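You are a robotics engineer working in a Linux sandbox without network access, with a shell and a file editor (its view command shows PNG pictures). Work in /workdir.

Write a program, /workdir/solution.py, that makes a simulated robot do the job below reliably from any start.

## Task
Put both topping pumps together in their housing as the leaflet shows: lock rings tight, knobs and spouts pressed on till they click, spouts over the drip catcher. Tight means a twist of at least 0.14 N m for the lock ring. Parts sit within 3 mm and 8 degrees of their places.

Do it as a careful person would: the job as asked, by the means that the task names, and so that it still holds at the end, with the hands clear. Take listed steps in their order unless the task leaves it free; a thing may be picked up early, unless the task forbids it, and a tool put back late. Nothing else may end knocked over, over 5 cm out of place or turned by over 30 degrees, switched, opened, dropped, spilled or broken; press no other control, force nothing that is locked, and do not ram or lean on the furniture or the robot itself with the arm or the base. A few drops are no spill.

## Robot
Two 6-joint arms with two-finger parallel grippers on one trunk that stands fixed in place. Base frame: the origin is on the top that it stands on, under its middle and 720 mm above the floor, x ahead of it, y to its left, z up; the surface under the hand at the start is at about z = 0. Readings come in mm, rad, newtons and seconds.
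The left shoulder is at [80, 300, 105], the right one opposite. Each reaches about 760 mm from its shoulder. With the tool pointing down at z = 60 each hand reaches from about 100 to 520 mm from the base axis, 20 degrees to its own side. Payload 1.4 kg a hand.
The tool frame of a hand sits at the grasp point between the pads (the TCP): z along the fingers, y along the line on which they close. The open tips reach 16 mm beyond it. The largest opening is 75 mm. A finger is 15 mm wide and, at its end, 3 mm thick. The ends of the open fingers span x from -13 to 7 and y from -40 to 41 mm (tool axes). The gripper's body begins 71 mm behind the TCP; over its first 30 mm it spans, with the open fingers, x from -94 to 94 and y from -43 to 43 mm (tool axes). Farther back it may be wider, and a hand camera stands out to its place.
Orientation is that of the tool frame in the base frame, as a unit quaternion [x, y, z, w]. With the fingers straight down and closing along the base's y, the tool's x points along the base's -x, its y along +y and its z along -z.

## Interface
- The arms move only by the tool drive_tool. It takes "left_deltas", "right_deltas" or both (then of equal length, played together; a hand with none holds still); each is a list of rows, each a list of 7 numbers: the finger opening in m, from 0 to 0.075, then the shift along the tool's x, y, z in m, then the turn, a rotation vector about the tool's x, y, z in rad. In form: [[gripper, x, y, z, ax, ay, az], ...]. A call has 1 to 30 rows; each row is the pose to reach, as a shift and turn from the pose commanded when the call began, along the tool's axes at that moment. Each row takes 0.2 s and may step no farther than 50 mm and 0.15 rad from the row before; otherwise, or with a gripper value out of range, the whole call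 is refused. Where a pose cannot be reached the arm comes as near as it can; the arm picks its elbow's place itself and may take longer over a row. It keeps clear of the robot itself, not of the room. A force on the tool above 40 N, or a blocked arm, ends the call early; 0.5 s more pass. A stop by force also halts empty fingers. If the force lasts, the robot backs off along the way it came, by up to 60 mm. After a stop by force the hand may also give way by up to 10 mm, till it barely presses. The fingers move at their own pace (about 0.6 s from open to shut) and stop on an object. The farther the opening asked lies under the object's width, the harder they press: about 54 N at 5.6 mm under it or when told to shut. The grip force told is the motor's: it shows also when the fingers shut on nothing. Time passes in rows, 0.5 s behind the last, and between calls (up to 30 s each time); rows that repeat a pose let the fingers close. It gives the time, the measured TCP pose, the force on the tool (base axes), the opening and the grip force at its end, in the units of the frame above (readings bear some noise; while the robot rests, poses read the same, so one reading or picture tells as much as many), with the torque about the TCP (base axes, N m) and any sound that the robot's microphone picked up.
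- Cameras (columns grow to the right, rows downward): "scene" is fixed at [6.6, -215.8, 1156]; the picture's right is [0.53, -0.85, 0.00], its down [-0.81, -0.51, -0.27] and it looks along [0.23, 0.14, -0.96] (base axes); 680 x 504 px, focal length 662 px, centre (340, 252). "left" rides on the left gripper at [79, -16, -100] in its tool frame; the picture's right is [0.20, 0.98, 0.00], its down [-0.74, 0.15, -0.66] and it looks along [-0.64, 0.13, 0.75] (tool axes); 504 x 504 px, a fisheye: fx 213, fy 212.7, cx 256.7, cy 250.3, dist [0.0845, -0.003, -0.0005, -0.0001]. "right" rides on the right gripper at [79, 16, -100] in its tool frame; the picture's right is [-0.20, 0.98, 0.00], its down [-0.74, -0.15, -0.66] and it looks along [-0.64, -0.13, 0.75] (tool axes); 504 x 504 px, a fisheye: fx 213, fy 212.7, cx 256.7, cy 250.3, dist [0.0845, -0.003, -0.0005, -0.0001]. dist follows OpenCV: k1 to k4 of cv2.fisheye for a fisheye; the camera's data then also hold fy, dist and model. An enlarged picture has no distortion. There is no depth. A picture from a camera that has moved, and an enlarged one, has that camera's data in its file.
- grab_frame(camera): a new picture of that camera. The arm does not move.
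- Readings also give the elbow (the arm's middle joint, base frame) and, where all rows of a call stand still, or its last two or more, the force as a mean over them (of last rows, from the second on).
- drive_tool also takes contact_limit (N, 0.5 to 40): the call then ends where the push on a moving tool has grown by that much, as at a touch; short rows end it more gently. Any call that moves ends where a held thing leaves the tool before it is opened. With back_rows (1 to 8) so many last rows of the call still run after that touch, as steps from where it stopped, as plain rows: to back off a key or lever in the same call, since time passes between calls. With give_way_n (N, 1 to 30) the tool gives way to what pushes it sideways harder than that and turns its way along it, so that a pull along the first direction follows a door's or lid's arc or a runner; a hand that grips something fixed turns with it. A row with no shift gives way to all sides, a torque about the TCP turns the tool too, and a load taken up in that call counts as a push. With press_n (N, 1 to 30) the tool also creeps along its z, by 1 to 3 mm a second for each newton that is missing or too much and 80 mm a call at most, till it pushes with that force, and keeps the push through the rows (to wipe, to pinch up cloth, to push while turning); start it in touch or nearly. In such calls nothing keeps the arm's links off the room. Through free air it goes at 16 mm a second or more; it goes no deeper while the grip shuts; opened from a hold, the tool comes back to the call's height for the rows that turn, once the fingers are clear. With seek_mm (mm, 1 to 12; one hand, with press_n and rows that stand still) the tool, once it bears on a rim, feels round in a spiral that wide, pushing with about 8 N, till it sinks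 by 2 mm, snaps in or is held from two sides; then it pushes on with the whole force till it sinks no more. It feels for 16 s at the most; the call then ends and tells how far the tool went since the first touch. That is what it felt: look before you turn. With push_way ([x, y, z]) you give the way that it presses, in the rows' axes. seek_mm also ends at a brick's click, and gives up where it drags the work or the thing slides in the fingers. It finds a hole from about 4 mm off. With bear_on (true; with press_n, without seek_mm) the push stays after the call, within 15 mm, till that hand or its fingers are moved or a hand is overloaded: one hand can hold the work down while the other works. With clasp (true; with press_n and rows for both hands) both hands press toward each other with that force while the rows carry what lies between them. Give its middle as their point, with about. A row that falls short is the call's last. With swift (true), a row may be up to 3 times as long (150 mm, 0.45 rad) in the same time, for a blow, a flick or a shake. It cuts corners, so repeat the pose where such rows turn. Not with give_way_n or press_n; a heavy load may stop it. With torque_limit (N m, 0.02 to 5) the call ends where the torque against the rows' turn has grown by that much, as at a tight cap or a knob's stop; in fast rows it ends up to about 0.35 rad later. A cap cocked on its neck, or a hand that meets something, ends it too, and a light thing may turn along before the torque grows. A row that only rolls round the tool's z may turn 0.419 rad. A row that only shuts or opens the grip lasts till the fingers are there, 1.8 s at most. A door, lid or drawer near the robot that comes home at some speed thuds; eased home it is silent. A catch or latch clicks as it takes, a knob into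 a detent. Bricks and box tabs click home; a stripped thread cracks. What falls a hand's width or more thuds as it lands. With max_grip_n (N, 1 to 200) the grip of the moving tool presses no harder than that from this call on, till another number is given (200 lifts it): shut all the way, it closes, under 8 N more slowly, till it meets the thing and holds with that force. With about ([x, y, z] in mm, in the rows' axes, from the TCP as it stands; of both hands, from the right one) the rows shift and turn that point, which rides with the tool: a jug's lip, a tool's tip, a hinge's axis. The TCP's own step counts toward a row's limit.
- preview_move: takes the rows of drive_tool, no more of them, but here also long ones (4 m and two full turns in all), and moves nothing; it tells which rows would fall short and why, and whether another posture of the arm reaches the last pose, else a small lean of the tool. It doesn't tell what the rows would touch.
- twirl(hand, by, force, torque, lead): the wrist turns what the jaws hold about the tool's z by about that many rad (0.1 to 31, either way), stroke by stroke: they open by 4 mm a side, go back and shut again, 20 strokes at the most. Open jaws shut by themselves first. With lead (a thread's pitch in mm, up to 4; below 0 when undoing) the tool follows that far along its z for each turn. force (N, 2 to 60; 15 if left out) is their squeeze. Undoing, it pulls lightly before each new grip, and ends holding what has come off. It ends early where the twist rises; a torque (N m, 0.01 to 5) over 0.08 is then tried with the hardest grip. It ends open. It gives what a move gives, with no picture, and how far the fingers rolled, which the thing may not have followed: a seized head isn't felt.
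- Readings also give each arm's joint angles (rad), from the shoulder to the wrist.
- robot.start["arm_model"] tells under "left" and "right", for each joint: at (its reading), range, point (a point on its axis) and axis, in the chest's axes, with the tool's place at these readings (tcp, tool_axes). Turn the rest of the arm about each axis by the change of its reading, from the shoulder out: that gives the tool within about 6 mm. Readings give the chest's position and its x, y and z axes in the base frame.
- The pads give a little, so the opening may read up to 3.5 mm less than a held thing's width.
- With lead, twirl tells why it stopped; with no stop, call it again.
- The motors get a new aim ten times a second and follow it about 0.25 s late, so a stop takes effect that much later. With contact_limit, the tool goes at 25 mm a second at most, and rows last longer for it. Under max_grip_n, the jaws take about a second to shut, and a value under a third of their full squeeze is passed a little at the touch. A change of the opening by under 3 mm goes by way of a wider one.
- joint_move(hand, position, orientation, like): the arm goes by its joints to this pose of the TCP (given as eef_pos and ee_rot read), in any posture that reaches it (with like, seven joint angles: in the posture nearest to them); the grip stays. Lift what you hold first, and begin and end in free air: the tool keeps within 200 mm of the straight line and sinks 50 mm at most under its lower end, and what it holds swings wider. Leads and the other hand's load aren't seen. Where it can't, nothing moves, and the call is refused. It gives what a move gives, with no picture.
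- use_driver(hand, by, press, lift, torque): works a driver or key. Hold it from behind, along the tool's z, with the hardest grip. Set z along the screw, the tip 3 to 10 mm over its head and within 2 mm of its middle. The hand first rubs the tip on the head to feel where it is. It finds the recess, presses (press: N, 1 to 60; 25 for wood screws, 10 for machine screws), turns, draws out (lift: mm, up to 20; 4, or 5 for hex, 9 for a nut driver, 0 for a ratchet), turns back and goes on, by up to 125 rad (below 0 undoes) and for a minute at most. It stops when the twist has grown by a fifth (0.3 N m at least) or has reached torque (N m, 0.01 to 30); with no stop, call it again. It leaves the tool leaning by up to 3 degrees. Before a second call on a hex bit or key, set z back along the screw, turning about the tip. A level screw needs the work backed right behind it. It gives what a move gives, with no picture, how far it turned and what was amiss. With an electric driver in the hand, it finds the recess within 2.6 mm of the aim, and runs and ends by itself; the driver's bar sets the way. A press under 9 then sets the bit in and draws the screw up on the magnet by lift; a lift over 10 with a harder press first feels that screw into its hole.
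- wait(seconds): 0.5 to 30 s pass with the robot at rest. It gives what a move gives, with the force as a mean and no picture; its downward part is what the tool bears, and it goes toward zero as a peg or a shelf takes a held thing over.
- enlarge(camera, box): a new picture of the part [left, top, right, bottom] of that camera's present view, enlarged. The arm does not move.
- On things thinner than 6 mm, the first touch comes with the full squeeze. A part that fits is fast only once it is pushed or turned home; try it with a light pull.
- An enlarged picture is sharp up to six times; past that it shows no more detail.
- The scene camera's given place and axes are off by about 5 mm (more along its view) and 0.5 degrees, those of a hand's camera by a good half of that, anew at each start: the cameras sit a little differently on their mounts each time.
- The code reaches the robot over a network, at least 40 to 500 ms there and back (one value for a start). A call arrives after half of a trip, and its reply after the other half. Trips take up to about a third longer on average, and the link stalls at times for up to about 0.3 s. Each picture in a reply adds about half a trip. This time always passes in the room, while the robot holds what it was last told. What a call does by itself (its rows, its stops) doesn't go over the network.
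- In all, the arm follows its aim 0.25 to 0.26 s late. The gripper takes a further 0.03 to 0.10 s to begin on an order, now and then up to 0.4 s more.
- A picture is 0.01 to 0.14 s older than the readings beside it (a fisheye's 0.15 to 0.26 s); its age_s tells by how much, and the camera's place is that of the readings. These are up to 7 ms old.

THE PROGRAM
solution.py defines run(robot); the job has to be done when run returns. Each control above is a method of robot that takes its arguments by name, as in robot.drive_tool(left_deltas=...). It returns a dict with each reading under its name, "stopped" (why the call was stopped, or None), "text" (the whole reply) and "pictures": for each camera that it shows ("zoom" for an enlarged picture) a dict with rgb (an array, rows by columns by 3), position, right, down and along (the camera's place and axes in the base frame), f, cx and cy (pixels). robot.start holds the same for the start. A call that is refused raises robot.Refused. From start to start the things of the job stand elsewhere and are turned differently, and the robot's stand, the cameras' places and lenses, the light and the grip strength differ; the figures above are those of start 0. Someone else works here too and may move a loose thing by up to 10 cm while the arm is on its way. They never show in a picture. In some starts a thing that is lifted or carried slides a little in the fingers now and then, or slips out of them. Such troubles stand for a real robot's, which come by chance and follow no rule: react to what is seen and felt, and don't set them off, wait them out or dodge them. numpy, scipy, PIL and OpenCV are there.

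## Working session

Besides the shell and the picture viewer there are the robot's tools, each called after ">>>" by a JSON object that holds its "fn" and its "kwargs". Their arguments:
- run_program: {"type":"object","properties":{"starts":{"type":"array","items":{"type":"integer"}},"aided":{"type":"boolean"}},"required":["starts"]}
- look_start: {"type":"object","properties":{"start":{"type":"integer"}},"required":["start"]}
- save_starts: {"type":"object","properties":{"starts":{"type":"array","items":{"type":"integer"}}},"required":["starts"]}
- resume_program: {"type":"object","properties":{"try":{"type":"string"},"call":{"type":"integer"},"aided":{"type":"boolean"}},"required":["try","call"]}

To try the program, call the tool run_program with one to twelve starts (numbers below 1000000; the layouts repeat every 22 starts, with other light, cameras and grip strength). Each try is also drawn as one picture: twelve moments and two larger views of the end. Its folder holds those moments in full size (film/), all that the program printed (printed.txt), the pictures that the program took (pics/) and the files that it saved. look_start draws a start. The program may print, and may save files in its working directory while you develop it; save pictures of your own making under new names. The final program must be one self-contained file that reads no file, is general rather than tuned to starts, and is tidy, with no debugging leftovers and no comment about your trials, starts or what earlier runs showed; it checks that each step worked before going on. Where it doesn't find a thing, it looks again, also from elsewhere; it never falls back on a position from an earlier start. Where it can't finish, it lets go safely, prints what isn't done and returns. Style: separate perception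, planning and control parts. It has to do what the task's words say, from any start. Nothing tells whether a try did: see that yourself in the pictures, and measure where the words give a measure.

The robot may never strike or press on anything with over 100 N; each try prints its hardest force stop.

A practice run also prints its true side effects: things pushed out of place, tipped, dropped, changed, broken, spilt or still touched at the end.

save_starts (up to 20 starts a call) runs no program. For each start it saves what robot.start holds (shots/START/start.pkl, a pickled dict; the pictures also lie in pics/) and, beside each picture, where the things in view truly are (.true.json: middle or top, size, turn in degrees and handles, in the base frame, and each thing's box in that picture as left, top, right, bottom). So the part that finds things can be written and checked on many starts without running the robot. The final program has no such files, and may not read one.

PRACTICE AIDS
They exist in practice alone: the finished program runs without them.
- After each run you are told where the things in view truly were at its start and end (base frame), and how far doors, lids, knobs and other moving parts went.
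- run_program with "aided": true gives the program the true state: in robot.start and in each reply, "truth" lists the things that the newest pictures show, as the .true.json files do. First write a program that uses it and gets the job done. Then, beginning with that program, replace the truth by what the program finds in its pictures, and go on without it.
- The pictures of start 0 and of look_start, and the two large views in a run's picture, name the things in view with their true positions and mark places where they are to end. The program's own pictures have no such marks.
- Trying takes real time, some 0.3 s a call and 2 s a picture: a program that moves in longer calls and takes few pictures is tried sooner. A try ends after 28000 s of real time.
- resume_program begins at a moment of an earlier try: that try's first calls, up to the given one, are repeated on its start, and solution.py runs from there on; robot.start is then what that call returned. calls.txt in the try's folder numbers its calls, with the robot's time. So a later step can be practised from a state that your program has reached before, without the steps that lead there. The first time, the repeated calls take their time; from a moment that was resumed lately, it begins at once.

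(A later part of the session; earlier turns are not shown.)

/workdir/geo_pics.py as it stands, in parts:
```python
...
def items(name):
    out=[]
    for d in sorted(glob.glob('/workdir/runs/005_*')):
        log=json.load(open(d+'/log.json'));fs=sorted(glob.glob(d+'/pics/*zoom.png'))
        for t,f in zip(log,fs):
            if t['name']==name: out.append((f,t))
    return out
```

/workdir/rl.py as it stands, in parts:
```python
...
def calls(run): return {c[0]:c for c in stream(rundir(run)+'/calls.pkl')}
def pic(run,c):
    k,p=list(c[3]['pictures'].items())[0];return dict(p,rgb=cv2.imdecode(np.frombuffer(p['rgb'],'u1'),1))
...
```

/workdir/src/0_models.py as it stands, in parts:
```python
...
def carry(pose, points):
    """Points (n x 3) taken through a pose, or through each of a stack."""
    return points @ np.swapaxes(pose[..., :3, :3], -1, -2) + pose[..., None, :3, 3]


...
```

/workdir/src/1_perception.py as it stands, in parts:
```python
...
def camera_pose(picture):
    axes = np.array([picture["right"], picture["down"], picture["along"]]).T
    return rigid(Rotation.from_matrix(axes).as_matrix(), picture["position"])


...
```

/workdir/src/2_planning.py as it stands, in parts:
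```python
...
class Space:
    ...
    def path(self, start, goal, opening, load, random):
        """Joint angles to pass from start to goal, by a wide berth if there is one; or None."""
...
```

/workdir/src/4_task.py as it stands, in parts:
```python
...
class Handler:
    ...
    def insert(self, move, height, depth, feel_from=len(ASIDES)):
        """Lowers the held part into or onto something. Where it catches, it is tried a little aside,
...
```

```bash
cd /workdir; cat rl.py | head -60; grep -n "plunger" src/0_models.py src/2_planning.py src/1_perception.py; python3 rl.py 021:136 437 438 439 461 462 405
```

```text
"loading of harness runs"
import os;os.environ.setdefault('OPENBLAS_NUM_THREADS','1')
import pickle,glob,numpy as np,cv2,sys
from PIL import Image
def stream(f):
    f=open(f,'rb')
    while 1:
        try: yield pickle.load(f)
        except Exception: return
def rundir(run): return sorted(glob.glob(f'/workdir/runs/{run.replace(":","_start")}'))[-1]
def calls(run): return {c[0]:c for c in stream(rundir(run)+'/calls.pkl')}
def pic(run,c):
    k,p=list(c[3]['pictures'].items())[0];return dict(p,rgb=cv2.imdecode(np.frombuffer(p['rgb'],'u1'),1))
def draw(p,det,v=None,s=1.4,names=False):
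    import sol
    V=sol.View(0,'',p,det,None,None);im=cv2.resize(p['rgb'],None,fx=s,fy=s,interpolation=cv2.INTER_CUBIC);P=lambda p:tuple(np.round(((p+.5)*s-.5)*16).astype(int).tolist())
    for d,x in zip(V.seen,sol.pixels_of(p,V.seen['ray'])):
        cv2.circle(im,P(x),22,(0,255,0) if d['trust']>.5 else(255,160,0),-1,cv2.LINE_AA,4)
        if names: cv2.putText(im,str(d['mark']),tuple((x*s+2).astype(int).tolist()),0,.35,(255,0,0))
    for kind,pose,h,f in v['things'] if v else []:
        X=sol.carry(np.linalg.inv(v['pose'])@pose,sol.SHAPES[kind].marks)
        for x in sol.pixels_of(p,X[sol.in_picture(p,X)]): cv2.circle(im,P(x),64,(255,0,255),1,cv2.LINE_AA,4)
    return im
if __name__=='__main__':
    "rl.py RUN call... [-n names] [-p plain] [-s=scale]"
    import sol;from mont import mont
    run=sys.argv[1];C=calls(run);V={v['call']:v for v in stream(rundir(run)+'/views.pkl')};det=sol.Detector();N=[min(k for k in C if k>=int(a) and C[k][1] in('grab_frame','enlarge')) for a in sys.argv[2:] if a[0]!='-']
    s=([float(a[3:]) for a in sys.argv if a[:3]=='-s=']+[1.2])[0]
    ims=[cv2.resize(pic(run,C[n])['rgb'],None,fx=s,fy=s,interpolation=cv2.INTER_CUBIC) if '-p' in sys.argv else draw(pic(run,C[n]),det,V.get(n),s,'-n' in sys.argv) for n in N]
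    mont(ims,'/tmp/m.png',min(len(ims),2 if len(ims)==4 else 3),labels=N)
src/0_models.py:203:         "brown label", "red label", "board corner", "cup", "ball seat", "spring peg", "plunger seat", "spout seat",
src/0_models.py:237:               ("plunger seat", 26, -112, 18, 13), ("spout seat", 88, -48, 10, 20), ("spout rest", 88, -110, 13, 43)]
src/0_models.py:269:    "plunger": Shape(2, [("rod tip", (0, 0, 84)), ("piston", (0, 0, 11.8))], [post(12.5, 0, 12), post(5, 12, 84)],
src/2_planning.py:266:    "plunger": Handling([(shift(z=z), 10, (70 - z) / 30) for z in (70, 55, 30)] + [(shift(z=6), 25, 1.5)],
```

View /tmp/m.png

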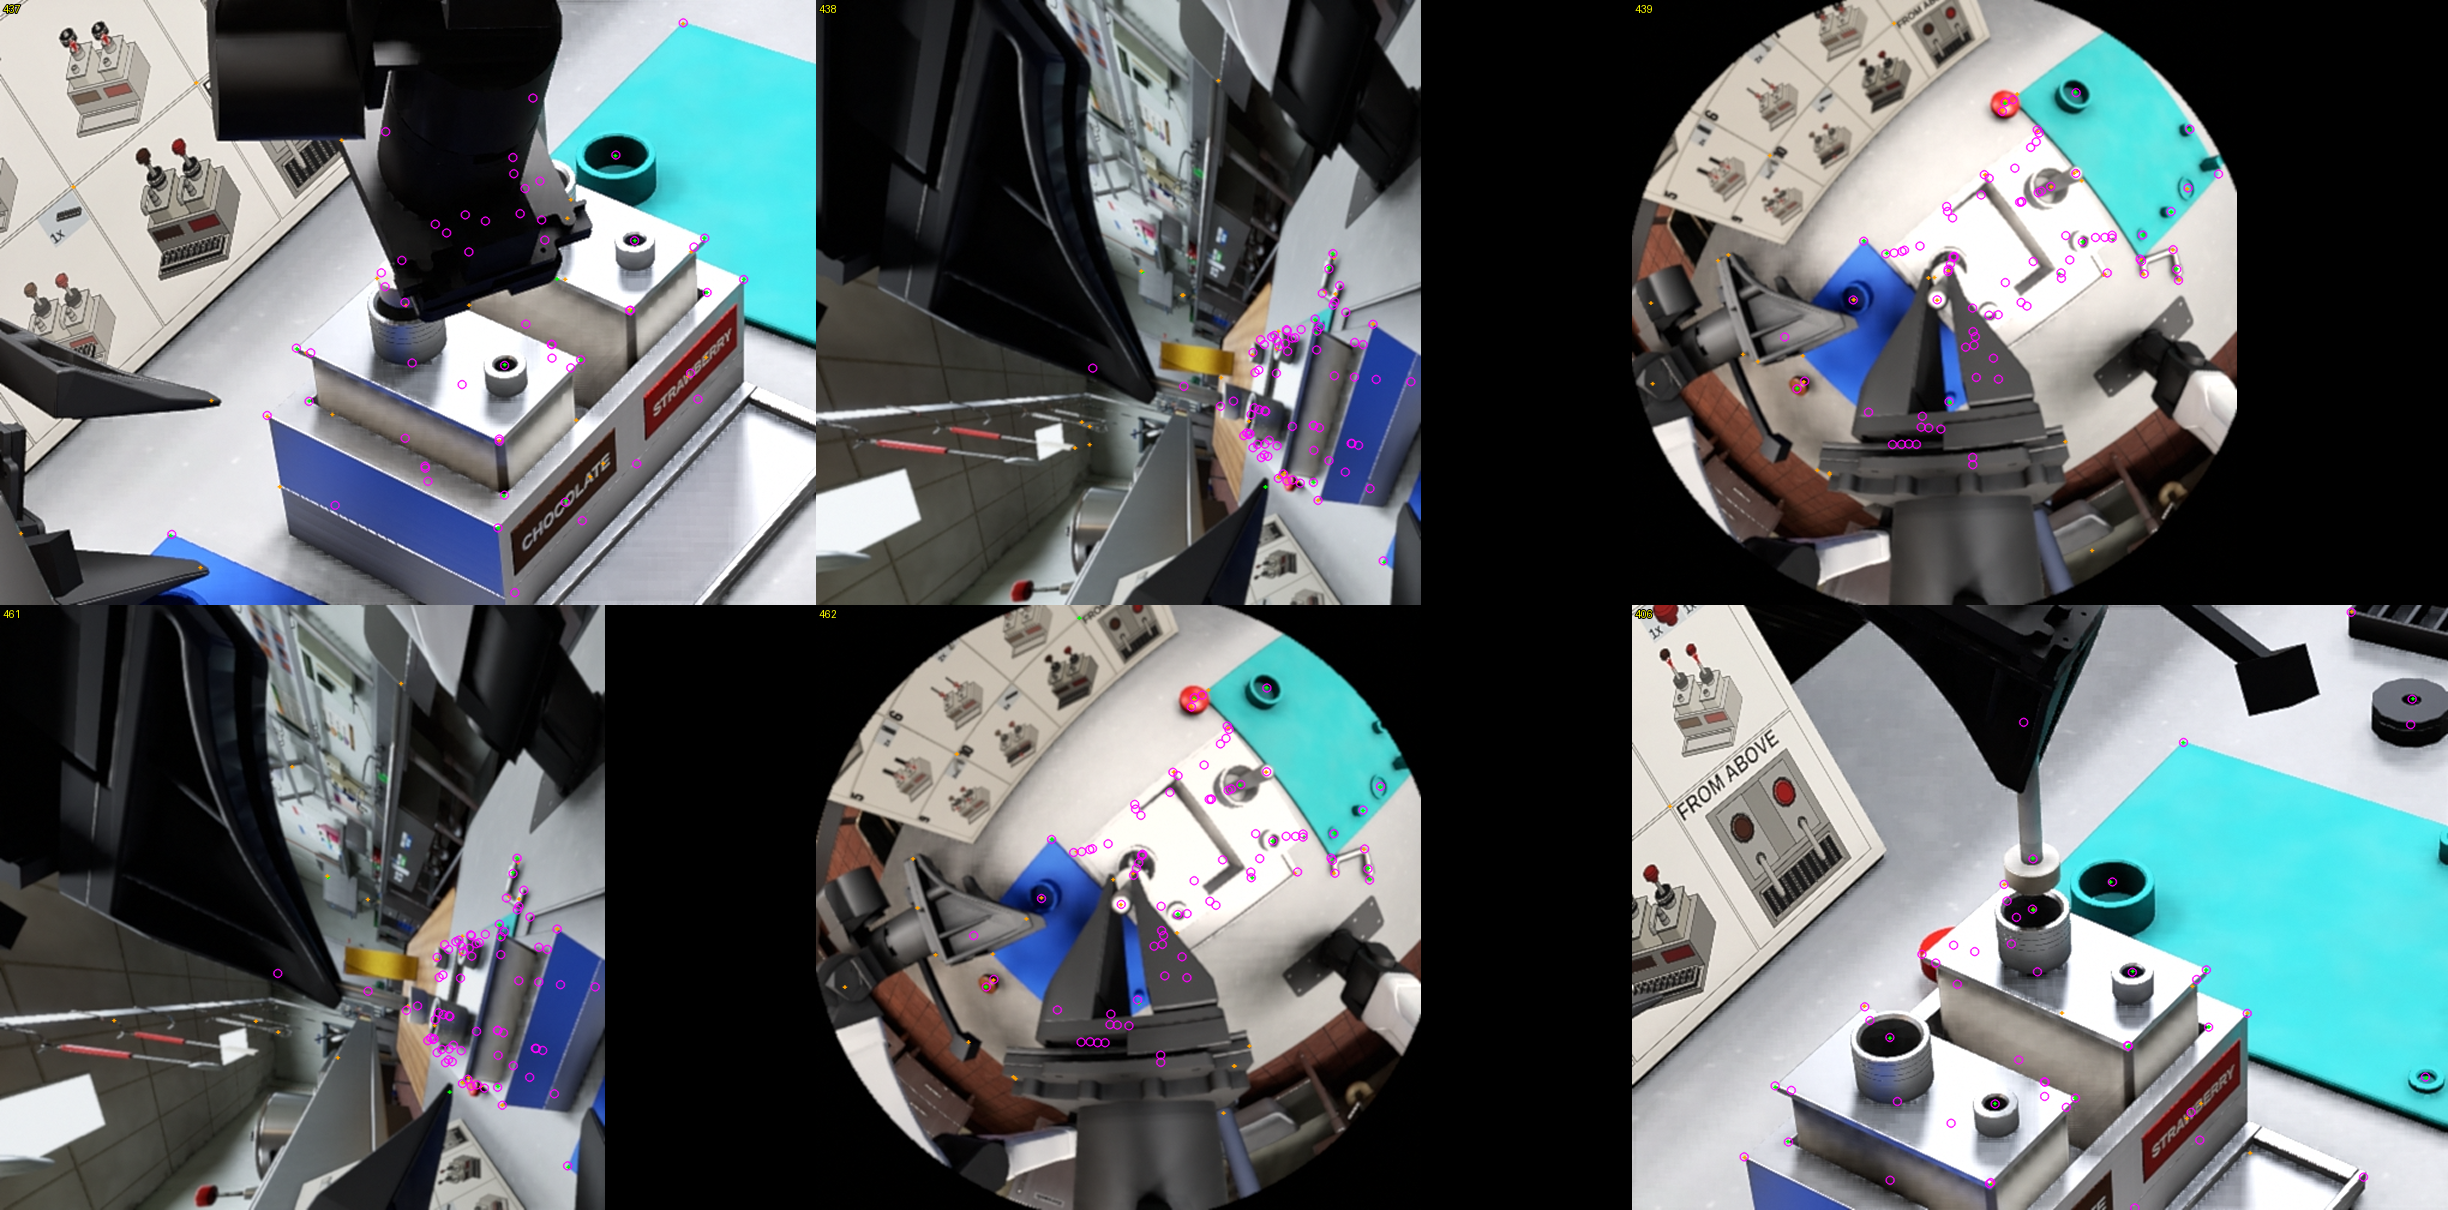

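```bash
cd /workdir; sed -n 1,250p src/2_planning.py
```

```text
# ======================================================================================================
# PLANNING
# ======================================================================================================

# The arm as balls (x, y, z, radius). Those far from the fingertips are swollen, as their place is less sure.
FINGER = np.array([(x, y, z, r) for z, y, r, xs in [
    (14, 1.5, 2.5, (-4.5, 4.5)), (6, 2, 3, (-12, -4, 4.5)), (-3, 2.7, 4, (-19, -8, 4)), (-13, 4, 6, (-27, -12, 3)),
    (-25, 6, 8.5, (-36, -17, 1)), (-38, 9, 12, (-49, -25, -1)), (-54, 12, 16, (-60, -32, -4)), (-58, 12, 16, (-85,))]
    for x in xs])
PALM = np.array([(x, y, -78, 19) for x in (-82, -56, -31, -6) for y in (-31, 0, 31)] + [(-82, 0, -98, 23)]
                + [(-44, 0, z, 36) for z in (-110, -140, -170)])
CAMERA = np.array([(86, 17, -108, 26), (55, 13, -113, 18), (28, 10, -116, 18), (2, 7, -119, 18)])
LIMBS = {3: np.array([(-45, 0, 74, 39), (-80, 0, 74, 41), (-45, 0, 30, 42), (0, 0, 0, 46)]),
         2: np.array([(-60, 0, z, 42) for z in (200, 160, 120, 80)] + [(-55, 0, 25, 58), (0, 0, 0, 60)]),
         1: np.array([(0, 0, z, 44) for z in (205, 160, 115)] + [(0, 0, 65, 52)])}
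LIMB_BALLS = sum(len(balls) for balls in LIMBS.values())
# The stand and the arms' feet, with the berth that the robot insists on.
STAND = np.array([post(53, 0, 35), post(48, 35, 105), post(28, 105, 250, x=-12), post(44, 250, 700, x=-35)]
                 + [block(14, 106, y - 113, y + 113, 0, 60, 40) for y in (-300, 300)])
SHOULDERS = np.array([post(57, 55, 160, 65, y) for y in (-300, 300)])
FOOT_PLATES = np.array([block(25, 95, y - 100, y + 100, -100, 100) for y in (-300, 300)])
POINTING_DOWN = turn(Y, PI)
STAND_OFF = 55.0   # the hand comes and leaves along its fingers for this far
BRUSH = 1.5        # the fingertips may brush what is under them
RING_WIDTH = 47.0
ARC_STEP = PI / 24


def opening_for(width):
    return np.minimum(width + 11, FULL_OPENING)


def moved_balls(pose, balls):
    centres = carry(pose, balls[..., :3])
    return np.concatenate([centres, np.broadcast_to(balls[..., 3:], centres.shape[:-1] + (1,))], -1)


def finger_balls(opening):
    finger = FINGER + np.multiply.outer(opening, [[0, 0.5, 0, 0]])
    return np.concatenate([finger, finger * [1, -1, 1, 1]], -2)


def least_gap(balls, others):
    apart = np.sqrt(abs((balls[..., None, :3] ** 2).sum(-1) + (others[..., None, :, :3] ** 2).sum(-1)
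                        - 2 * balls[..., :3] @ np.swapaxes(others[..., :3], -1, -2)))
    return (apart - balls[..., 3:] - others[..., None, :, 3]).min((-1, -2))


def swept_balls(hand, tool, openings, ways):
    """The hand at some openings, and at some distances on its way to a tool pose."""
    balls = np.vstack([*finger_balls(np.array(openings)), PALM, CAMERA * [1, MIRROR[hand], 1, 1]])
    return moved_balls(tool @ shift(z=-np.array(ways)), balls).reshape(-1, 4)


@cache
def outline_balls(kind):
    """Small balls on a thing's outline, to keep it clear while it is carried."""
    rims = SHAPES[kind].hull.reshape(-1, 2, 16, 3)[:, :, ::2]
    rims = np.concatenate([rims + (np.roll(rims, 1, 2) - rims) * t for t in np.arange(6) / 6], 2)
    points = np.concatenate([rims[:, 0] + (rims[:, 1] - rims[:, 0]) * t for t in (0, 1, 0.5, 0.25, 0.75)]).reshape(-1, 3)
    kept = points[:1]
    for point in points:
        if norm(kept - point, axis=1).min() > 5 + SHAPES[kind].radius / 4:
            kept = np.vstack([kept, point])
    return np.c_[kept, np.full(len(kept), 2.0)]


def likeness(poses, others, distance):
    """About how many of the other poses each pose resembles."""
    return sum(np.exp(-((to_step(inv(other) @ poses) / np.repeat([distance, 0.4], 3)) ** 2).sum(1))
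               for other in others if len(poses))


def shortest_way(lengths, clear, checks):
    """The nodes on a short way from node 0 to node 1, or None. An edge is checked only when a best way uses it."""
    parents, queue = {}, [(0.0, 0.0, 0, 0)]
    while queue and checks and 1 not in parents:
        _, so_far, node, parent = heapq.heappop(queue)
        if node in parents:
            continue
        checks -= 1
        if node == 0 or clear(parent, node):
            parents[node] = parent
            for after in set(range(len(lengths))) - set(parents):
                way = so_far + lengths[node, after]
                heapq.heappush(queue, (way + 1.5 * lengths[after, 1] - 9 * (after == 1), way, after, node))
    if 1 not in parents:
        return None
    order = [1]
    while order[0]:
        order.insert(0, parents[order[0]])
    return order


class Space:
    """The room that one arm has: among the things, the robot's stand and the other arm."""
    FAR = 40.0

    def __init__(self, world, hand, other_postures=(), without=(), daring=0.0):
        self.hand, self.model, self.daring = hand, world.cameras[hand], daring
        self.bodies = [(np.eye(4), STAND[i:j] - daring * (np.arange(7) > 2)) for i, j in ((0, 4), (4, 5), (5, 6))]
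        self.bodies += [(np.eye(4), solid[None]) for solid in SHOULDERS]
        self.bodies += [(inv(thing.pose), thing.shape.solids) for thing in world.things
                        if not thing.hand and thing not in without]
        for joints in other_postures:
            load = next((thing for thing in world.things if thing.hand == OTHER[hand]), None)
            balls = Space(world, OTHER[hand]).balls(joints, FULL_OPENING, load)
            self.bodies.append((np.eye(4), np.array([post(r + 5, z - r - 5, z + r + 5, x, y) for x, y, z, r in balls
                                                     if not 2.5 < r < 16])))

    def balls(self, joints, opening, load=None):
        links = self.model.links(joints)
        groups = [finger_balls(opening), CAMERA * [1, MIRROR[self.hand], 1, 1], PALM]
        if load is not None:
            groups.insert(0, moved_balls(load.in_hand, outline_balls(load.kind)))
        return np.concatenate([moved_balls(links[-1], balls) for balls in groups]
                              + [moved_balls(links[i], balls) for i, balls in LIMBS.items()], -2)

    def gaps(self, balls):
        """For each ball the gap to the nearest obstacle but the table, up to FAR."""
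        flat = balls.reshape(-1, 4)
        gap = np.full(len(flat), self.FAR)
        for to_body, solids in self.bodies:
            low, high = (solids[:, :3] - solids[:, 3:6]).min(0), (solids[:, :3] + solids[:, 3:6]).max(0)
            points = to_body[:3, :3] @ flat[:, :3].T + to_body[:3, 3:]
            near = np.flatnonzero(np.maximum(low[:, None] - points, points - high[:, None]).max(0) < flat[:, 3] + gap)
            gap[near] = np.minimum(gap[near], solid_distance(points.T[near], solids) - flat[near, 3])
        return gap.reshape(balls.shape[:-1])

    def clearances(self, joints, opening, load=None):
        """For each row of joint angles the least gap at the fingertips and the load, and that of all the rest."""
        balls = self.balls(joints, opening, load)
        small = balls[:, :-2, 3] < 5
        balls[:, :-2, Z] += BRUSH * small
        gap = np.minimum(self.gaps(balls[:, :-2]), balls[:, :-2, Z] - balls[:, :-2, 3])
        from_itself = least_gap(balls[:, :-LIMB_BALLS], balls[:, -8:]) + 5
        return np.where(small, gap, self.FAR).min(1), np.minimum(np.where(small, self.FAR, gap).min(1), from_itself)

    def clearance(self, joints, opening, load=None):
        return np.minimum(*self.clearances(joints, opening, load))

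    def roomiest_opening(self, tool, width):
        """The opening with which the fingers, on their way to a tool pose, keep farthest from everything."""
        openings = opening_for(width + np.arange(0, 17, 4))
        tools = tool @ shift(z=-np.arange(0, STAND_OFF, 12))
        balls = moved_balls(tools[:, None], finger_balls(openings))
        gaps = np.minimum(self.gaps(balls), balls[..., Z] - balls[..., 3] + 2)
        return float(openings[np.argmin(np.exp(-gaps / 2).sum((0, 2)) - 1e-6 * openings)])

    def rate(self, stages, openings):
        """The cost of each candidate, inf where it fails. Each stage holds one tool pose for each candidate."""
        strain, solutions = np.zeros(len(openings)), []
        for tools in stages:
            alive = np.flatnonzero(np.isfinite(strain))
            joints = np.zeros((len(strain), 6))
            joints[alive] = found = self.model.solve(tools[alive])
            room = np.nan_to_num(np.minimum(found[:, 2] - 0.45, 1.3 - abs(found[:, 4]))) / 2
            room = np.minimum(room, joint_room(self.hand, found))
            solutions.append(joints)
            room[abs(joints - solutions[0])[alive].max(1) > 1.2] = 0
            strain[alive] = np.maximum(strain[alive], np.where(room > 0.04, 3 * np.exp(-room.clip(0) / 0.08), np.inf))
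        gaps = np.full((2, len(strain)), self.FAR)
        for joints in solutions:
            alive = np.flatnonzero(np.isfinite(strain) & (gaps.min(0) > -self.daring))
            if len(alive):
                gaps[:, alive] = np.minimum(gaps[:, alive], self.clearances(joints[alive], openings[alive]))
        crowding = [2, 4] @ np.exp(-gaps.clip(-10) / [[1.5], [3.5]])
        return np.where(gaps.min(0) > -self.daring, strain + crowding, np.inf)

    def access(self, poses, grasps, rise, stand_off, shunned):
        """For each grasp the cost of reaching a part at the best of some poses that look alike, and that pose."""
        tools = (poses @ grasps["pose"][:, None]).reshape(-1, 4, 4)
        tips = carry(tools, finger_balls(grasps["width"].repeat(len(poses)))[:, [0, 1, len(FINGER), len(FINGER) + 1], :3])
        hopeful = (tools[:, Z, Z] < 0.2) & (tips[..., Z].min(1) > 2.5 - BRUSH)
        hopeful[hopeful] = joint_room(self.hand, solve_joints(self.hand, tools[hopeful])) > -0.08
        cost = np.full(len(tools), np.inf)
        tools, openings = tools[hopeful], opening_for(grasps["width"]).repeat(len(poses))[hopeful]
        stages = [tools, shift(z=rise) @ tools, tools @ shift(z=-stand_off), tools @ shift(z=-stand_off / 2),
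                  shift(z=rise / 2) @ tools]
        low_camera = (1 - tools[:, Z, :3] @ (CAMERA[0, :3] * [1, 0, 1]) / 75).clip(0)
        cost[hopeful] = self.rate(stages, openings) + 0.8 * (PI - lean(tools)) ** 2 + 1.5 * low_camera
        cost[hopeful] += 10 * likeness(tools, shunned, 15) + 2 * abs(tools[:, Z, Y]).clip(0, 0.35)
        cost = cost.reshape(len(grasps), len(poses))
        return cost.min(1), cost.argmin(1)

    def path(self, start, goal, opening, load, random):
        """Joint angles to pass from start to goal, by a wide berth if there is one; or None."""
        ends = np.array([start, goal])
        end_gaps, tools = self.clearance(ends, opening, load), self.model.links(ends)[-1]
        retreats = [shift(z=up) @ tools @ shift(z=-back)
                    for up, back in ((0, 40), (40, 0), (30, 30), (0, 90), (90, 0), (70, 70))]

        def clear(i, j):
            reach = self.balls(np.linspace(nodes[i], nodes[j], 5), opening, load)
            length = norm(np.diff(reach, axis=0), axis=-1).sum(0).max()
            t = np.linspace(0, 1, int(length / 14) + 3)
            needed = np.full(len(t), berth)
            for node, way in ((i, t), (j, 1 - t)):
                if node < 2:
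                    needed = np.minimum(needed, min(end_gaps[node] - 1.5, 0.8 * end_gaps[node]) + flare * length * way)
            return (self.clearance(nodes[i] + np.outer(t, nodes[j] - nodes[i]), opening, load) > needed).all()

        for count, spread, berth, flare in ((60, 0.25, 25, 0.25), (150, 0.5, 20, 0.15), (300, 0.9, 14, 0.04)):
            t = random.uniform(-0.3, 1.3, (count, 1)).clip(0, 1)
            vias = start + t * (goal - start) + random.normal(0, spread, (count, 6)) * random.random((count, 1))
            vias[:, 1] -= random.uniform(0, 2 * spread, count)
            sidesteps = [shift(*way) @ tools for way in random.uniform([-110, -110, 0], [110, 110, 60], (count // 12, 3))]
            vias = np.vstack([self.model.solve(np.vstack(retreats + sidesteps)), vias])
            vias = vias.clip(*(JOINT_RANGE[self.hand] + [[0.06], [-0.06]]))
            vias = vias[self.at_ease(vias) & (abs(solve_joints(self.hand, tool_pose(self.hand, vias)) - vias).max(1) < 1e-3)]
            nodes = np.vstack([ends, vias[self.clearance(vias, opening, load) > berth]])
            order = shortest_way(norm((nodes[:, None] - nodes) * [1.3, 1.3, 1.1, 1, 1, 1], axis=-1) + 0.15, clear, 2 * count)
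            if order:
                return nodes[order]
        return None

    def at_ease(self, joints):
        return (joint_room(self.hand, joints) > 0.05) & (joints[:, 2] > 0.5) & (abs(joints[:, 4]) < 1.2)

    def viewpoints(self, point, distances, random, count=8000):
        """Joint angles from which the hand's camera sees a point past the fingers, and the camera's places."""
        ways = (turn(Z, random.uniform(-PI, PI, count)) @ turn(Y, PI - np.arccos(random.uniform(0.2, 1, count)))
                @ turn(Z, random.uniform(-PI, PI, count)))
        cameras = (shift(*point) @ ways @ shift(z=-random.uniform(*distances, count))
                   @ turn(Y, random.uniform(-0.5, 0.5, count)) @ turn(X, -random.uniform(0.3, 0.65, count)))
        cameras = cameras[self.at_ease(solve_joints(self.hand, cameras @ inv(self.model.mount)))][:400]
        joints = self.model.solve(cameras @ inv(self.model.mount))
        good = self.at_ease(joints)
        good[good] = self.clearance(joints[good], FULL_OPENING) > 28
        return joints[good], cameras[good, :3, 3]

    def sight(self, cameras, point):
        """For each camera's place, how free its line of sight to the point is: the least gap, as an angle."""
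        ways = np.arange(30, 400, 12)
        spots = point + unit(cameras - point)[:, None] * ways[:, None]
        return (self.gaps(np.concatenate([spots, 0 * spots[..., :1]], -1)) / ways.clip(0, 130)).min(1)


@dataclass
class Handling:
    """How a kind of part is gripped."""
    grips: list      # each: poses in the part (the fingers close along y and may tilt about it), width, cost
    backs: tuple     # how far the TCP may stay behind such a point
    squeeze: float   # N
    weight: float    # N
    holder: tuple = None   # where it stands on the right board for a new grip, and how deep
    topples: bool = False  # it can't be stood on the table


def round_about(point, count):
```

```bash
cd /workdir; sed -n 251,534p src/2_planning.py; sed -n 577,590p src/2_planning.py
```

```text
    return shift(*point) @ turn(Z, np.arange(count) * 2 * PI / count)


ACROSS = turn(Z, PI / 2)
KNOB = Handling([(shift(z=18), 36, 0), (shift(z=5), 18, 0.5)], (0, 4, 8, 11), 50, 0.2)
HANDLING = {
    "jar": Handling([(shift(0, y, 86) @ ACROSS, 58, abs(y) / 40) for y in (-30, 0, 30)]
                    + [(round_about((28, y, 88), 2) @ ACROSS, 2.2, 1.5 + abs(y) / 40) for y in (-25, 0, 25)]
                    + [(round_about((0, 54, 88), 2), 2.2, 2.5)], (0,), 50, 0.8),
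    "body": Handling([(round_about((0, 0, 104), 16), 33.5, 0)]
                     + [(round_about((0, y, 89), 2) @ ACROSS, 62, 1.5) for y in (-45, -14, 20)]
                     + [(round_about((0, 0, z), 8), 33.5, 1) for z in (20, 62)],
                     (1, 6), 50, 2.0, holder=(-48, 91, 8, 22), topples=True),
    "ball": Handling([(shift(z=8), 16, 0)], (9, 10.5, 12, 13.3), 20, 0.15),
    "spring": Handling([(shift(z=z), 23.5, (58 - z) / 30) for z in (58, 45)], (0, 7, 11), 20, 0.1),
    "plunger": Handling([(shift(z=z), 10, (70 - z) / 30) for z in (70, 55, 30)] + [(shift(z=6), 25, 1.5)],
                        (0, 9, 11.5, 13.5), 35, 0.4),
    "ring": Handling([(shift(z=9), 46, 0)], (4, 7, 10, 13), 35, 0.2),
    "brown knob": KNOB,
    "red knob": KNOB,
    "spout": Handling([(round_about((0, 0, 22.5), 24), 17, 0), (round_about((0, 0, 34), 12), 12, 0.5)]
                      + [(shift(0, -18, 48.3) @ turn(Y, roll) @ round_about((0, 0, 0), 2) @ ACROSS, 12, 0.3 + 2.5 * roll ** 2)
                         for roll in (0, 0.25, -0.25, 0.5, -0.5, 0.8, -0.8, 1.6, -1.6)]
                      + [(shift(0, -44, 48.3) @ turn(Y, roll) @ round_about((0, 0, 0), 2) @ ACROSS, 12, 7)
                         for roll in (1.6, -1.6)],
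                      (2, 9, 11, 12.5), 54, 0.5, holder=(88, -48, 10, 10)),
    "catcher": Handling([(shift(x, y, 12) @ ACROSS, 39, abs(x) / 70) for x in range(-72, 73, 18) for y in (-13, -6, 0, 6, 13)]
                        + [(shift(x, 0, 12), 52, abs(x) / 70) for x in (-78, -40, 0, 40, 78)],
                        (8, 11), 50, 1.0),
}
GRASP = np.dtype([("pose", float, (4, 4)), ("width", float), ("cost", float)])


@cache
def grasps_for(kind):
    """All tool poses, in the part's frame, at which only the pads meet it."""
    handling, found = HANDLING[kind], []
    tilts = np.radians([0, 10, 20, 30, 38, 45, 52, 60, 75, 90, 105, 120, 128, 135, 142, 150, 165, 180])
    tilts = np.zeros(1) if kind == "ball" else np.r_[tilts, -tilts[1:-1]]
    for frames, width, cost in handling.grips:
        balls = np.vstack([finger_balls(width + 9), PALM, CAMERA * [1, 0, 1, 1.2]])
        balls = np.vstack([balls - (0, 0, way, 0) for way in (0, 12, 25, 40)])
        for back in handling.backs:
            for tool in (frames.reshape(-1, 1, 4, 4) @ turn(Y, tilts) @ POINTING_DOWN @ shift(z=-back)).reshape(-1, 4, 4):
                if (solid_distance(carry(tool, balls[:, :3]), SHAPES[kind].solids) > balls[:, 3]).all():
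                    found.append((tool, width, cost + (back / 13) ** 3))
    return np.array(found, GRASP)


@cache
def alike(kind):
    """The turns that leave a part looking the same."""
    shape = SHAPES[kind]
    turns, tilts = round_about((0, 0, 0), shape.symmetry or 24), turn(Y, np.array([0, PI][:1 + (kind == "spring")]))
    if kind == "ball":
        tilts = turn(Y, np.radians([0, -12, 12, -22, 22, -31, 32, -39, -47]))[:, None] @ turn(X, np.radians([0, 10, -10, 19, -19]))
    middle = shift(z=shape.middle[Z])
    return (turns[:, None] @ middle @ tilts.reshape(-1, 4, 4) @ inv(middle)).reshape(-1, 4, 4)


@dataclass(eq=False)
class Place:
    """Where a part is let go: on the table, on the thing that it is fitted to, or in the other hand."""
    offset: np.ndarray
    rise: float = LIFT   # it comes straight down from this far above
    base: Thing = None
    cost: float = 0.0
    next_grasp: np.void = None   # with which the other hand takes it

    @property
    def pose(self):
        return self.base.pose @ self.offset if self.base else self.offset

    @property
    def mouth(self):
        """Where the part first meets what it goes onto."""
        return self.pose[:3, 3] + (self.base.shape.hull[:, Z].max() - self.offset[Z, 3] if self.base else LIFT) * UP


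@dataclass
class Move:
    """One hand takes a part and lets go of it at a place."""
    part: Thing
    hand: str
    grasp: np.void
    start_turn: np.ndarray   # which of the poses that look alike is meant, where it lies
    place: Place
    end_turn: np.ndarray     # and at the place

    @property
    def take(self):
        return self.part.pose @ self.start_turn @ self.grasp["pose"]

    @property
    def give(self):
        return self.place.pose @ self.end_turn @ (inv(self.part.in_hand) if self.part.hand else self.grasp["pose"])


class Route:
    """The ways to bring one part to one of its places, with stopovers for a new grip where need be."""
    MOVE_COST, HAND_OVER_COST = 4.0, 3.0

    def __init__(self, world, part, places, daring, without=None):
        self.world, self.part, self.goals = world, part, len(places)
        self.spaces = [Space(world, hand, without=[part, without], daring=daring) for hand in HANDS]
        self.grasps = grasps_for(part.kind)
        if part.hand:
            self.grasps = np.append(self.grasps, np.array([(inv(part.in_hand), part.width, 0)], GRASP))
        self.places, self.costs, self.turns = [], [], []
        for place in [Place(part.pose, way_out(part)[Z]), *places, *part.stopovers, *self.holders()]:
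            self.add(place)
        if part.hand:
            self.costs[0][:], self.turns[0][:] = np.inf, 0
            self.costs[0][HANDS.index(part.hand), -1] = 0

    def holders(self):
        """The free holders on the boards, in which the part stands upright for a new grip."""
        holder = HANDLING[self.part.kind].holder
        for kind, side in (("left board", -1), ("right board", 1)) if holder else ():
            for board in self.world.all(kind):
                space = Space(self.world, "left", without=[self.part, board])
                for offset in round_about((side * holder[X], holder[Y], holder[Z]), 8):
                    if space.gaps(moved_balls(board.pose @ offset, outline_balls(self.part.kind))).min() > 6:
                        yield Place(offset, holder[3] + 11, board, 0.5 + (offset[X, X] < 0.9))

    def add(self, place, useful=None):
        costs, turns = np.full((2, len(self.grasps)), np.inf), np.zeros((2, len(self.grasps)), int)
        stand_off = STAND_OFF / (2 if 0 < len(self.places) <= self.goals else 1)
        poses, shunned = place.pose @ alike(self.part.kind), self.part.failed_takes * (not self.places)
        for i, space in enumerate(self.spaces):
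            some = slice(None) if useful is None else useful[i]
            costs[i, some], turns[i, some] = space.access(poses, self.grasps[some], place.rise, stand_off, shunned)
        if place.base:
            costs += 6 * likeness(self.grasps["pose"], self.part.failed_grasps, 8)
        self.places.append(place)
        self.costs.append(costs + place.cost + self.grasps["cost"] / 2)
        self.turns.append(turns)

    def add_set_downs(self, count, random, all_grasps, as_held=False):
        """Adds free spots on the table or a board; unless all_grasps, only for the grasps of the two ends."""
        useful = None if all_grasps else np.isfinite(self.costs[:1 + self.goals]).any(0)
        shape, space = self.part.shape, self.spaces[0]
        centre = np.median([thing.middle[Y] for thing in self.world.things if thing.shape.flat])
        for _ in range(150 * count):
            up = shape.rests[random.integers(len(shape.rests)) * (random.random() < 0.7)]
            laid_down = up[Z] < min(self.part.pose[Z, Z] - 0.6, shape.rests[0, Z])
            if as_held:
                up = self.part.pose[Z, :3]
            elif up[Z] > 0.9 if HANDLING[self.part.kind].topples else laid_down:
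                continue
            spot = random.uniform([110, -150], [500, 150]) + [0, random.choice([0, 0, centre, self.part.middle[Y]])]
            pose = shift(*spot) @ turn(Z, random.uniform(-PI, PI)) @ levelling(up) @ shift(*-shape.middle)
            hull = carry(pose, shape.hull)
            foot = hull[hull[:, Z] < hull[:, Z].min() + 12]
            floor = self.world.floor(np.vstack([foot + (x, y, 0) for x in (-10, 10) for y in (-10, 10)]))
            pose = shift(z=floor[0] - hull[:, Z].min()) @ pose
            outline = moved_balls(pose, outline_balls(self.part.kind))
            outline[:, Z] = outline[:, Z].clip(floor[0] + 16)
            if np.ptp(floor) == 0 and floor[0] < 20 and abs(spot[Y] - centre) < 430 and space.gaps(outline).min() > 13:
                self.add(Place(pose, cost=1.5 * (shape.symmetry == 0 and abs(up[Z]) < 0.5) + 3 * laid_down), useful)
                count -= 1
            if not count:
                break

    def add_hand_overs(self, giver, random):
        """Adds places where one hand, with a grasp of the start, passes the part to the other, with one of a goal."""
        ends, pairs = [self.costs[0][giver], np.min(self.costs[1:1 + self.goals], axis=0)[1 - giver]], []
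        for chance in np.linspace(0.3, 1.5, 40) if np.isfinite(ends).any(1).all() else ():
            picks = np.argmin(ends - chance * random.gumbel(size=np.shape(ends)), axis=1)
            grasps = self.grasps[picks]
            grasps["pose"][1] = random.choice(alike(self.part.kind)) @ grasps["pose"][1]
            swept = [[swept_balls(HANDS[hand], grasp["pose"], grasp["width"] + np.array([0, 12, 24]), ways)
                      for ways in ([0], [0, 20, 40])] for hand, grasp in zip((giver, 1 - giver), grasps)]
            gap = min(least_gap(swept[0][0], swept[1][1]), least_gap(swept[0][1], swept[1][0]))
            if gap > 5:
                crowding = 8 * np.exp(-gap / 6)
                pairs.append((ends[0][picks[0]] + ends[1][picks[1]] + crowding, crowding, picks, grasps))
        for _, crowding, picks, grasps in sorted(pairs, key=lambda pair: pair[0])[:3]:
            pose, cost = self.meeting([self.spaces[giver], self.spaces[1 - giver]], grasps, random)
            self.places.append(Place(pose, 0.0, next_grasp=grasps[1]))
            self.costs.append(np.full_like(self.costs[0], np.inf))
            self.costs[-1][[giver, 1 - giver], picks] = (self.HAND_OVER_COST + cost + crowding + grasps["cost"]) / 2
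            self.turns.append(0 * self.turns[0])

    def meeting(self, spaces, grasps, random, count=2000):
        """A pose of the part in the air at which two hands can have these grasps, and its cost."""
        poses = rigid(Rotation.random(count, random).as_matrix(), random.uniform([200, -130, 130], [450, 130, 380], (count, 3)))
        for space, grasp in zip(spaces, grasps):
            poses = poses[space.at_ease(solve_joints(space.hand, poses @ grasp["pose"]))]
        if not len(poses := poses[:30]):
            return np.eye(4), np.inf
        cost, arms = np.zeros(len(poses)), []
        for space, grasp in zip(spaces, grasps):
            tools = poses @ grasp["pose"]
            cost += 3 * space.rate([tools, tools @ shift(z=-STAND_OFF)], np.full(len(poses), FULL_OPENING))
            cost += 0.5 * (1 + (tools @ space.model.mount)[:, Z, Z])   # the cameras take their bearings from the table
            arms.append(space.balls(space.model.solve(tools), FULL_OPENING))
        room = np.min([least_gap(arms[0], arms[1][:, -LIMB_BALLS:]), least_gap(arms[1], arms[0][:, -LIMB_BALLS:]),
                       spaces[0].gaps(moved_balls(poses, outline_balls(self.part.kind))).min(1)], axis=0)
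        cost[room < 30] = np.inf
        return poses[cost.argmin()], cost.min()

    def hindrance(self):
        """The loose thing that is most in the hand's way where the part lies or where it is to go, or None."""
        def ends(route):
            return min(route.costs[0].min(), 60) + min(np.min(route.costs[1:1 + route.goals]), 60)
        places = self.places[:1 + self.goals]
        costs = {thing: ends(Route(self.world, self.part, places[1:], self.spaces[0].daring, thing))
                 for thing in self.world.things if not (thing.fitted or thing.shape.flat or thing is self.part)
                 and min(norm(thing.middle - place.mouth) for place in places) < 150 + thing.shape.radius}
        costs[None] = ends(self) - self.MOVE_COST
        return min(costs, key=costs.get)

    def best(self):
        """For each goal the cost of the cheapest way there, and the places on that way."""
        costs = np.array(self.costs).reshape(len(self.costs), -1)
        edges = np.array([(row + costs).min(1) for row in costs]) + self.MOVE_COST
        edges[1:1 + self.goals] = np.inf
        total, ways = edges[0], [[i] for i in range(len(edges))]
        for _ in range(3):
            through = total[:, None] + edges
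            ways = [ways[via] + [i] if through[via, i] < total[i] else ways[i] for i, via in enumerate(through.argmin(0))]
            total = np.minimum(total, through.min(0))
        return total[1:1 + self.goals], ways[1:1 + self.goals]

    def first_move(self, way):
        index, later = way[0], [self.places[i] for i in way[1:-1]]
        self.part.stopovers = tuple(place for place in later if place.next_grasp is None)
        hand, grasp = np.unravel_index(np.argmin(self.costs[0] + self.costs[index]), self.costs[0].shape)
        start, end = alike(self.part.kind)[[self.turns[0][hand, grasp], self.turns[index][hand, grasp]]]
        return Move(self.part, HANDS[hand], self.grasps[grasp], start, self.places[index], end)


def plan_move(world, parts, places, random):
    """The first move of the cheapest way to bring one of the parts to one of the places, or None.

    The berth round the hand is cut down only as far as there is no other way."""
    for daring in (0, 2, 4, 7):
        routes = [Route(world, part, places, daring) for part in parts]
        for route in routes * (daring > 2):
            if not route.part.hand and (hindrance := route.hindrance()):
                spots = [place.mouth for place in route.places[:1 + route.goals]]
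                if move := plan_set_down(world, hindrance, random, daring, away_from=spots):
                    return move
        hopeful = [route for route in routes if np.isfinite(route.costs[0]).any()]
        for effort, good_enough in enumerate((12, 15, 17, 20, 24, 28, 34, 60)):
            for route in hopeful * (effort > 0):
                route.add_set_downs(10, random, all_grasps=effort > 3)
                for giver in range(len(HANDS)):
                    route.add_hand_overs(giver, random)
            totals, ways = zip(*[route.best() for route in routes])
            totals = np.array(totals)
            left_over = totals[::-1, ::-1].clip(0, 16) if totals.shape == (2, 2) else 0
            part, place = np.unravel_index(np.argmin(1.1 * totals + left_over), totals.shape)
            if totals[part, place] < good_enough:
                return routes[part].first_move(ways[part][place])
    return None


def plan_touch_up(world, part, place, daring):
    """A move that sets a part right where it sits, or None."""
    route = Route(world, part, [place], daring)
    return route.first_move([1]) if np.isfinite(route.costs[0] + route.costs[1]).any() else None


def way_out(part):
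    """How far a part is slid and then lifted to come free. By an arm's foot plate it could catch, and there is little room."""
    hull = carry(part.pose, part.shape.hull)
    hull = hull[hull[:, Z] < max(25, hull[:, Z].min() + 1)]
    gap = solid_distance(hull, FOOT_PLATES).min()
    slides = 14 * round_about((0, 0, 0), 8)[:, :3, X] * (gap < 3)
    slide = max(slides, key=lambda slide: solid_distance(hull + slide, FOOT_PLATES).min())
    return slide + UP * (14 if gap < 40 and hull[:, Z].min() < 4 and HANDLING[part.kind].weight < 0.7 else part.lift)


def plan_set_down(world, part, random, daring, as_held=False, away_from=()):
    """A move that puts a part down anywhere safe, or None."""
    route = Route(world, part, [], daring)
    route.add_set_downs(40, random, False, as_held)
    costs = [(route.costs[0] + costs).min() + sum(max(0, 260 - norm(place.mouth - spot)) / 8 for spot in away_from)
             for place, costs in zip(route.places, route.costs)][1:]
    return route.first_move([1 + np.argmin(costs)]) if np.isfinite(costs).any() else None


    free = Space(world, hand, worker_postures[-1:]).sight(cameras, point)
    effort = norm(joints - now, axis=1)
    cost = (norm(cameras - point, axis=1) / 300 + 3 * (ways @ workers_way) ** 2 + 4 * (ways[:, Z] - 0.5) ** 2
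            - 6 * free.clip(-0.4, 0.25) + 0.25 * effort + 0.8 * (effort > 0)
            - space.clearance(joints, FULL_OPENING) / 25)
    return joints[np.argsort(cost)[:4]]
```

```bash
cd /workdir; cat > /tmp/a.py <<'E'
import sys;sys.path.insert(0,'/workdir')
from rl import *
import sol
np.set_printoptions(suppress=True,precision=2)
C=calls('021:136')
for n in (407,438):
    c=C[n];p=pic('',c);print(c[1],c[2],{k:v for k,v in p.items() if k!='rgb'})
    print(sol.carry(np.linalg.inv(sol.camera_pose(p)),np.array([[377,-164,140.]])))
print(C[421][3]['left_joint angles'],C[421][3]['left_ee_rot'],C[436][3]['left_eef_pos'],C[436][3]['left_joint angles'])
E
python3 /tmp/a.py; python3 rl.py 021:136 438 -p -s=1.8
```

```text
enlarge {'camera': 'left', 'box': [207, 30, 400, 223]} {'position': array([401.7, -10.8, 297.3]), 'right': array([-0.53,  0.3 , -0.79]), 'down': array([ 0.72,  0.65, -0.24]), 'along': array([ 0.44, -0.7 , -0.56]), 'f': 203.6, 'cx': 67.2, 'cy': 436.5, 'age_s': 0.198}
[[ 91.86 -79.9  184.39]]
enlarge {'camera': 'left', 'box': [62, 38, 312, 288]} {'position': array([364.2,  61.7, 185.4]), 'right': array([-0.25,  0.46, -0.85]), 'down': array([ 0.91,  0.42, -0.03]), 'along': array([ 0.34, -0.78, -0.52]), 'f': 201.3, 'cx': 431.5, 'cy': 431.5, 'age_s': 0.201}
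[[-68.79 -82.   204.23]]
[0.445, 0.88, 0.0, 1.04, 1.035, 0.389, 0.405] [0.068, 0.826, -0.537, -0.159] [403.6, -41.1, 119.1] [0.443, 0.88, 0.0, 1.042, 1.035, 0.387, 0.405]
```

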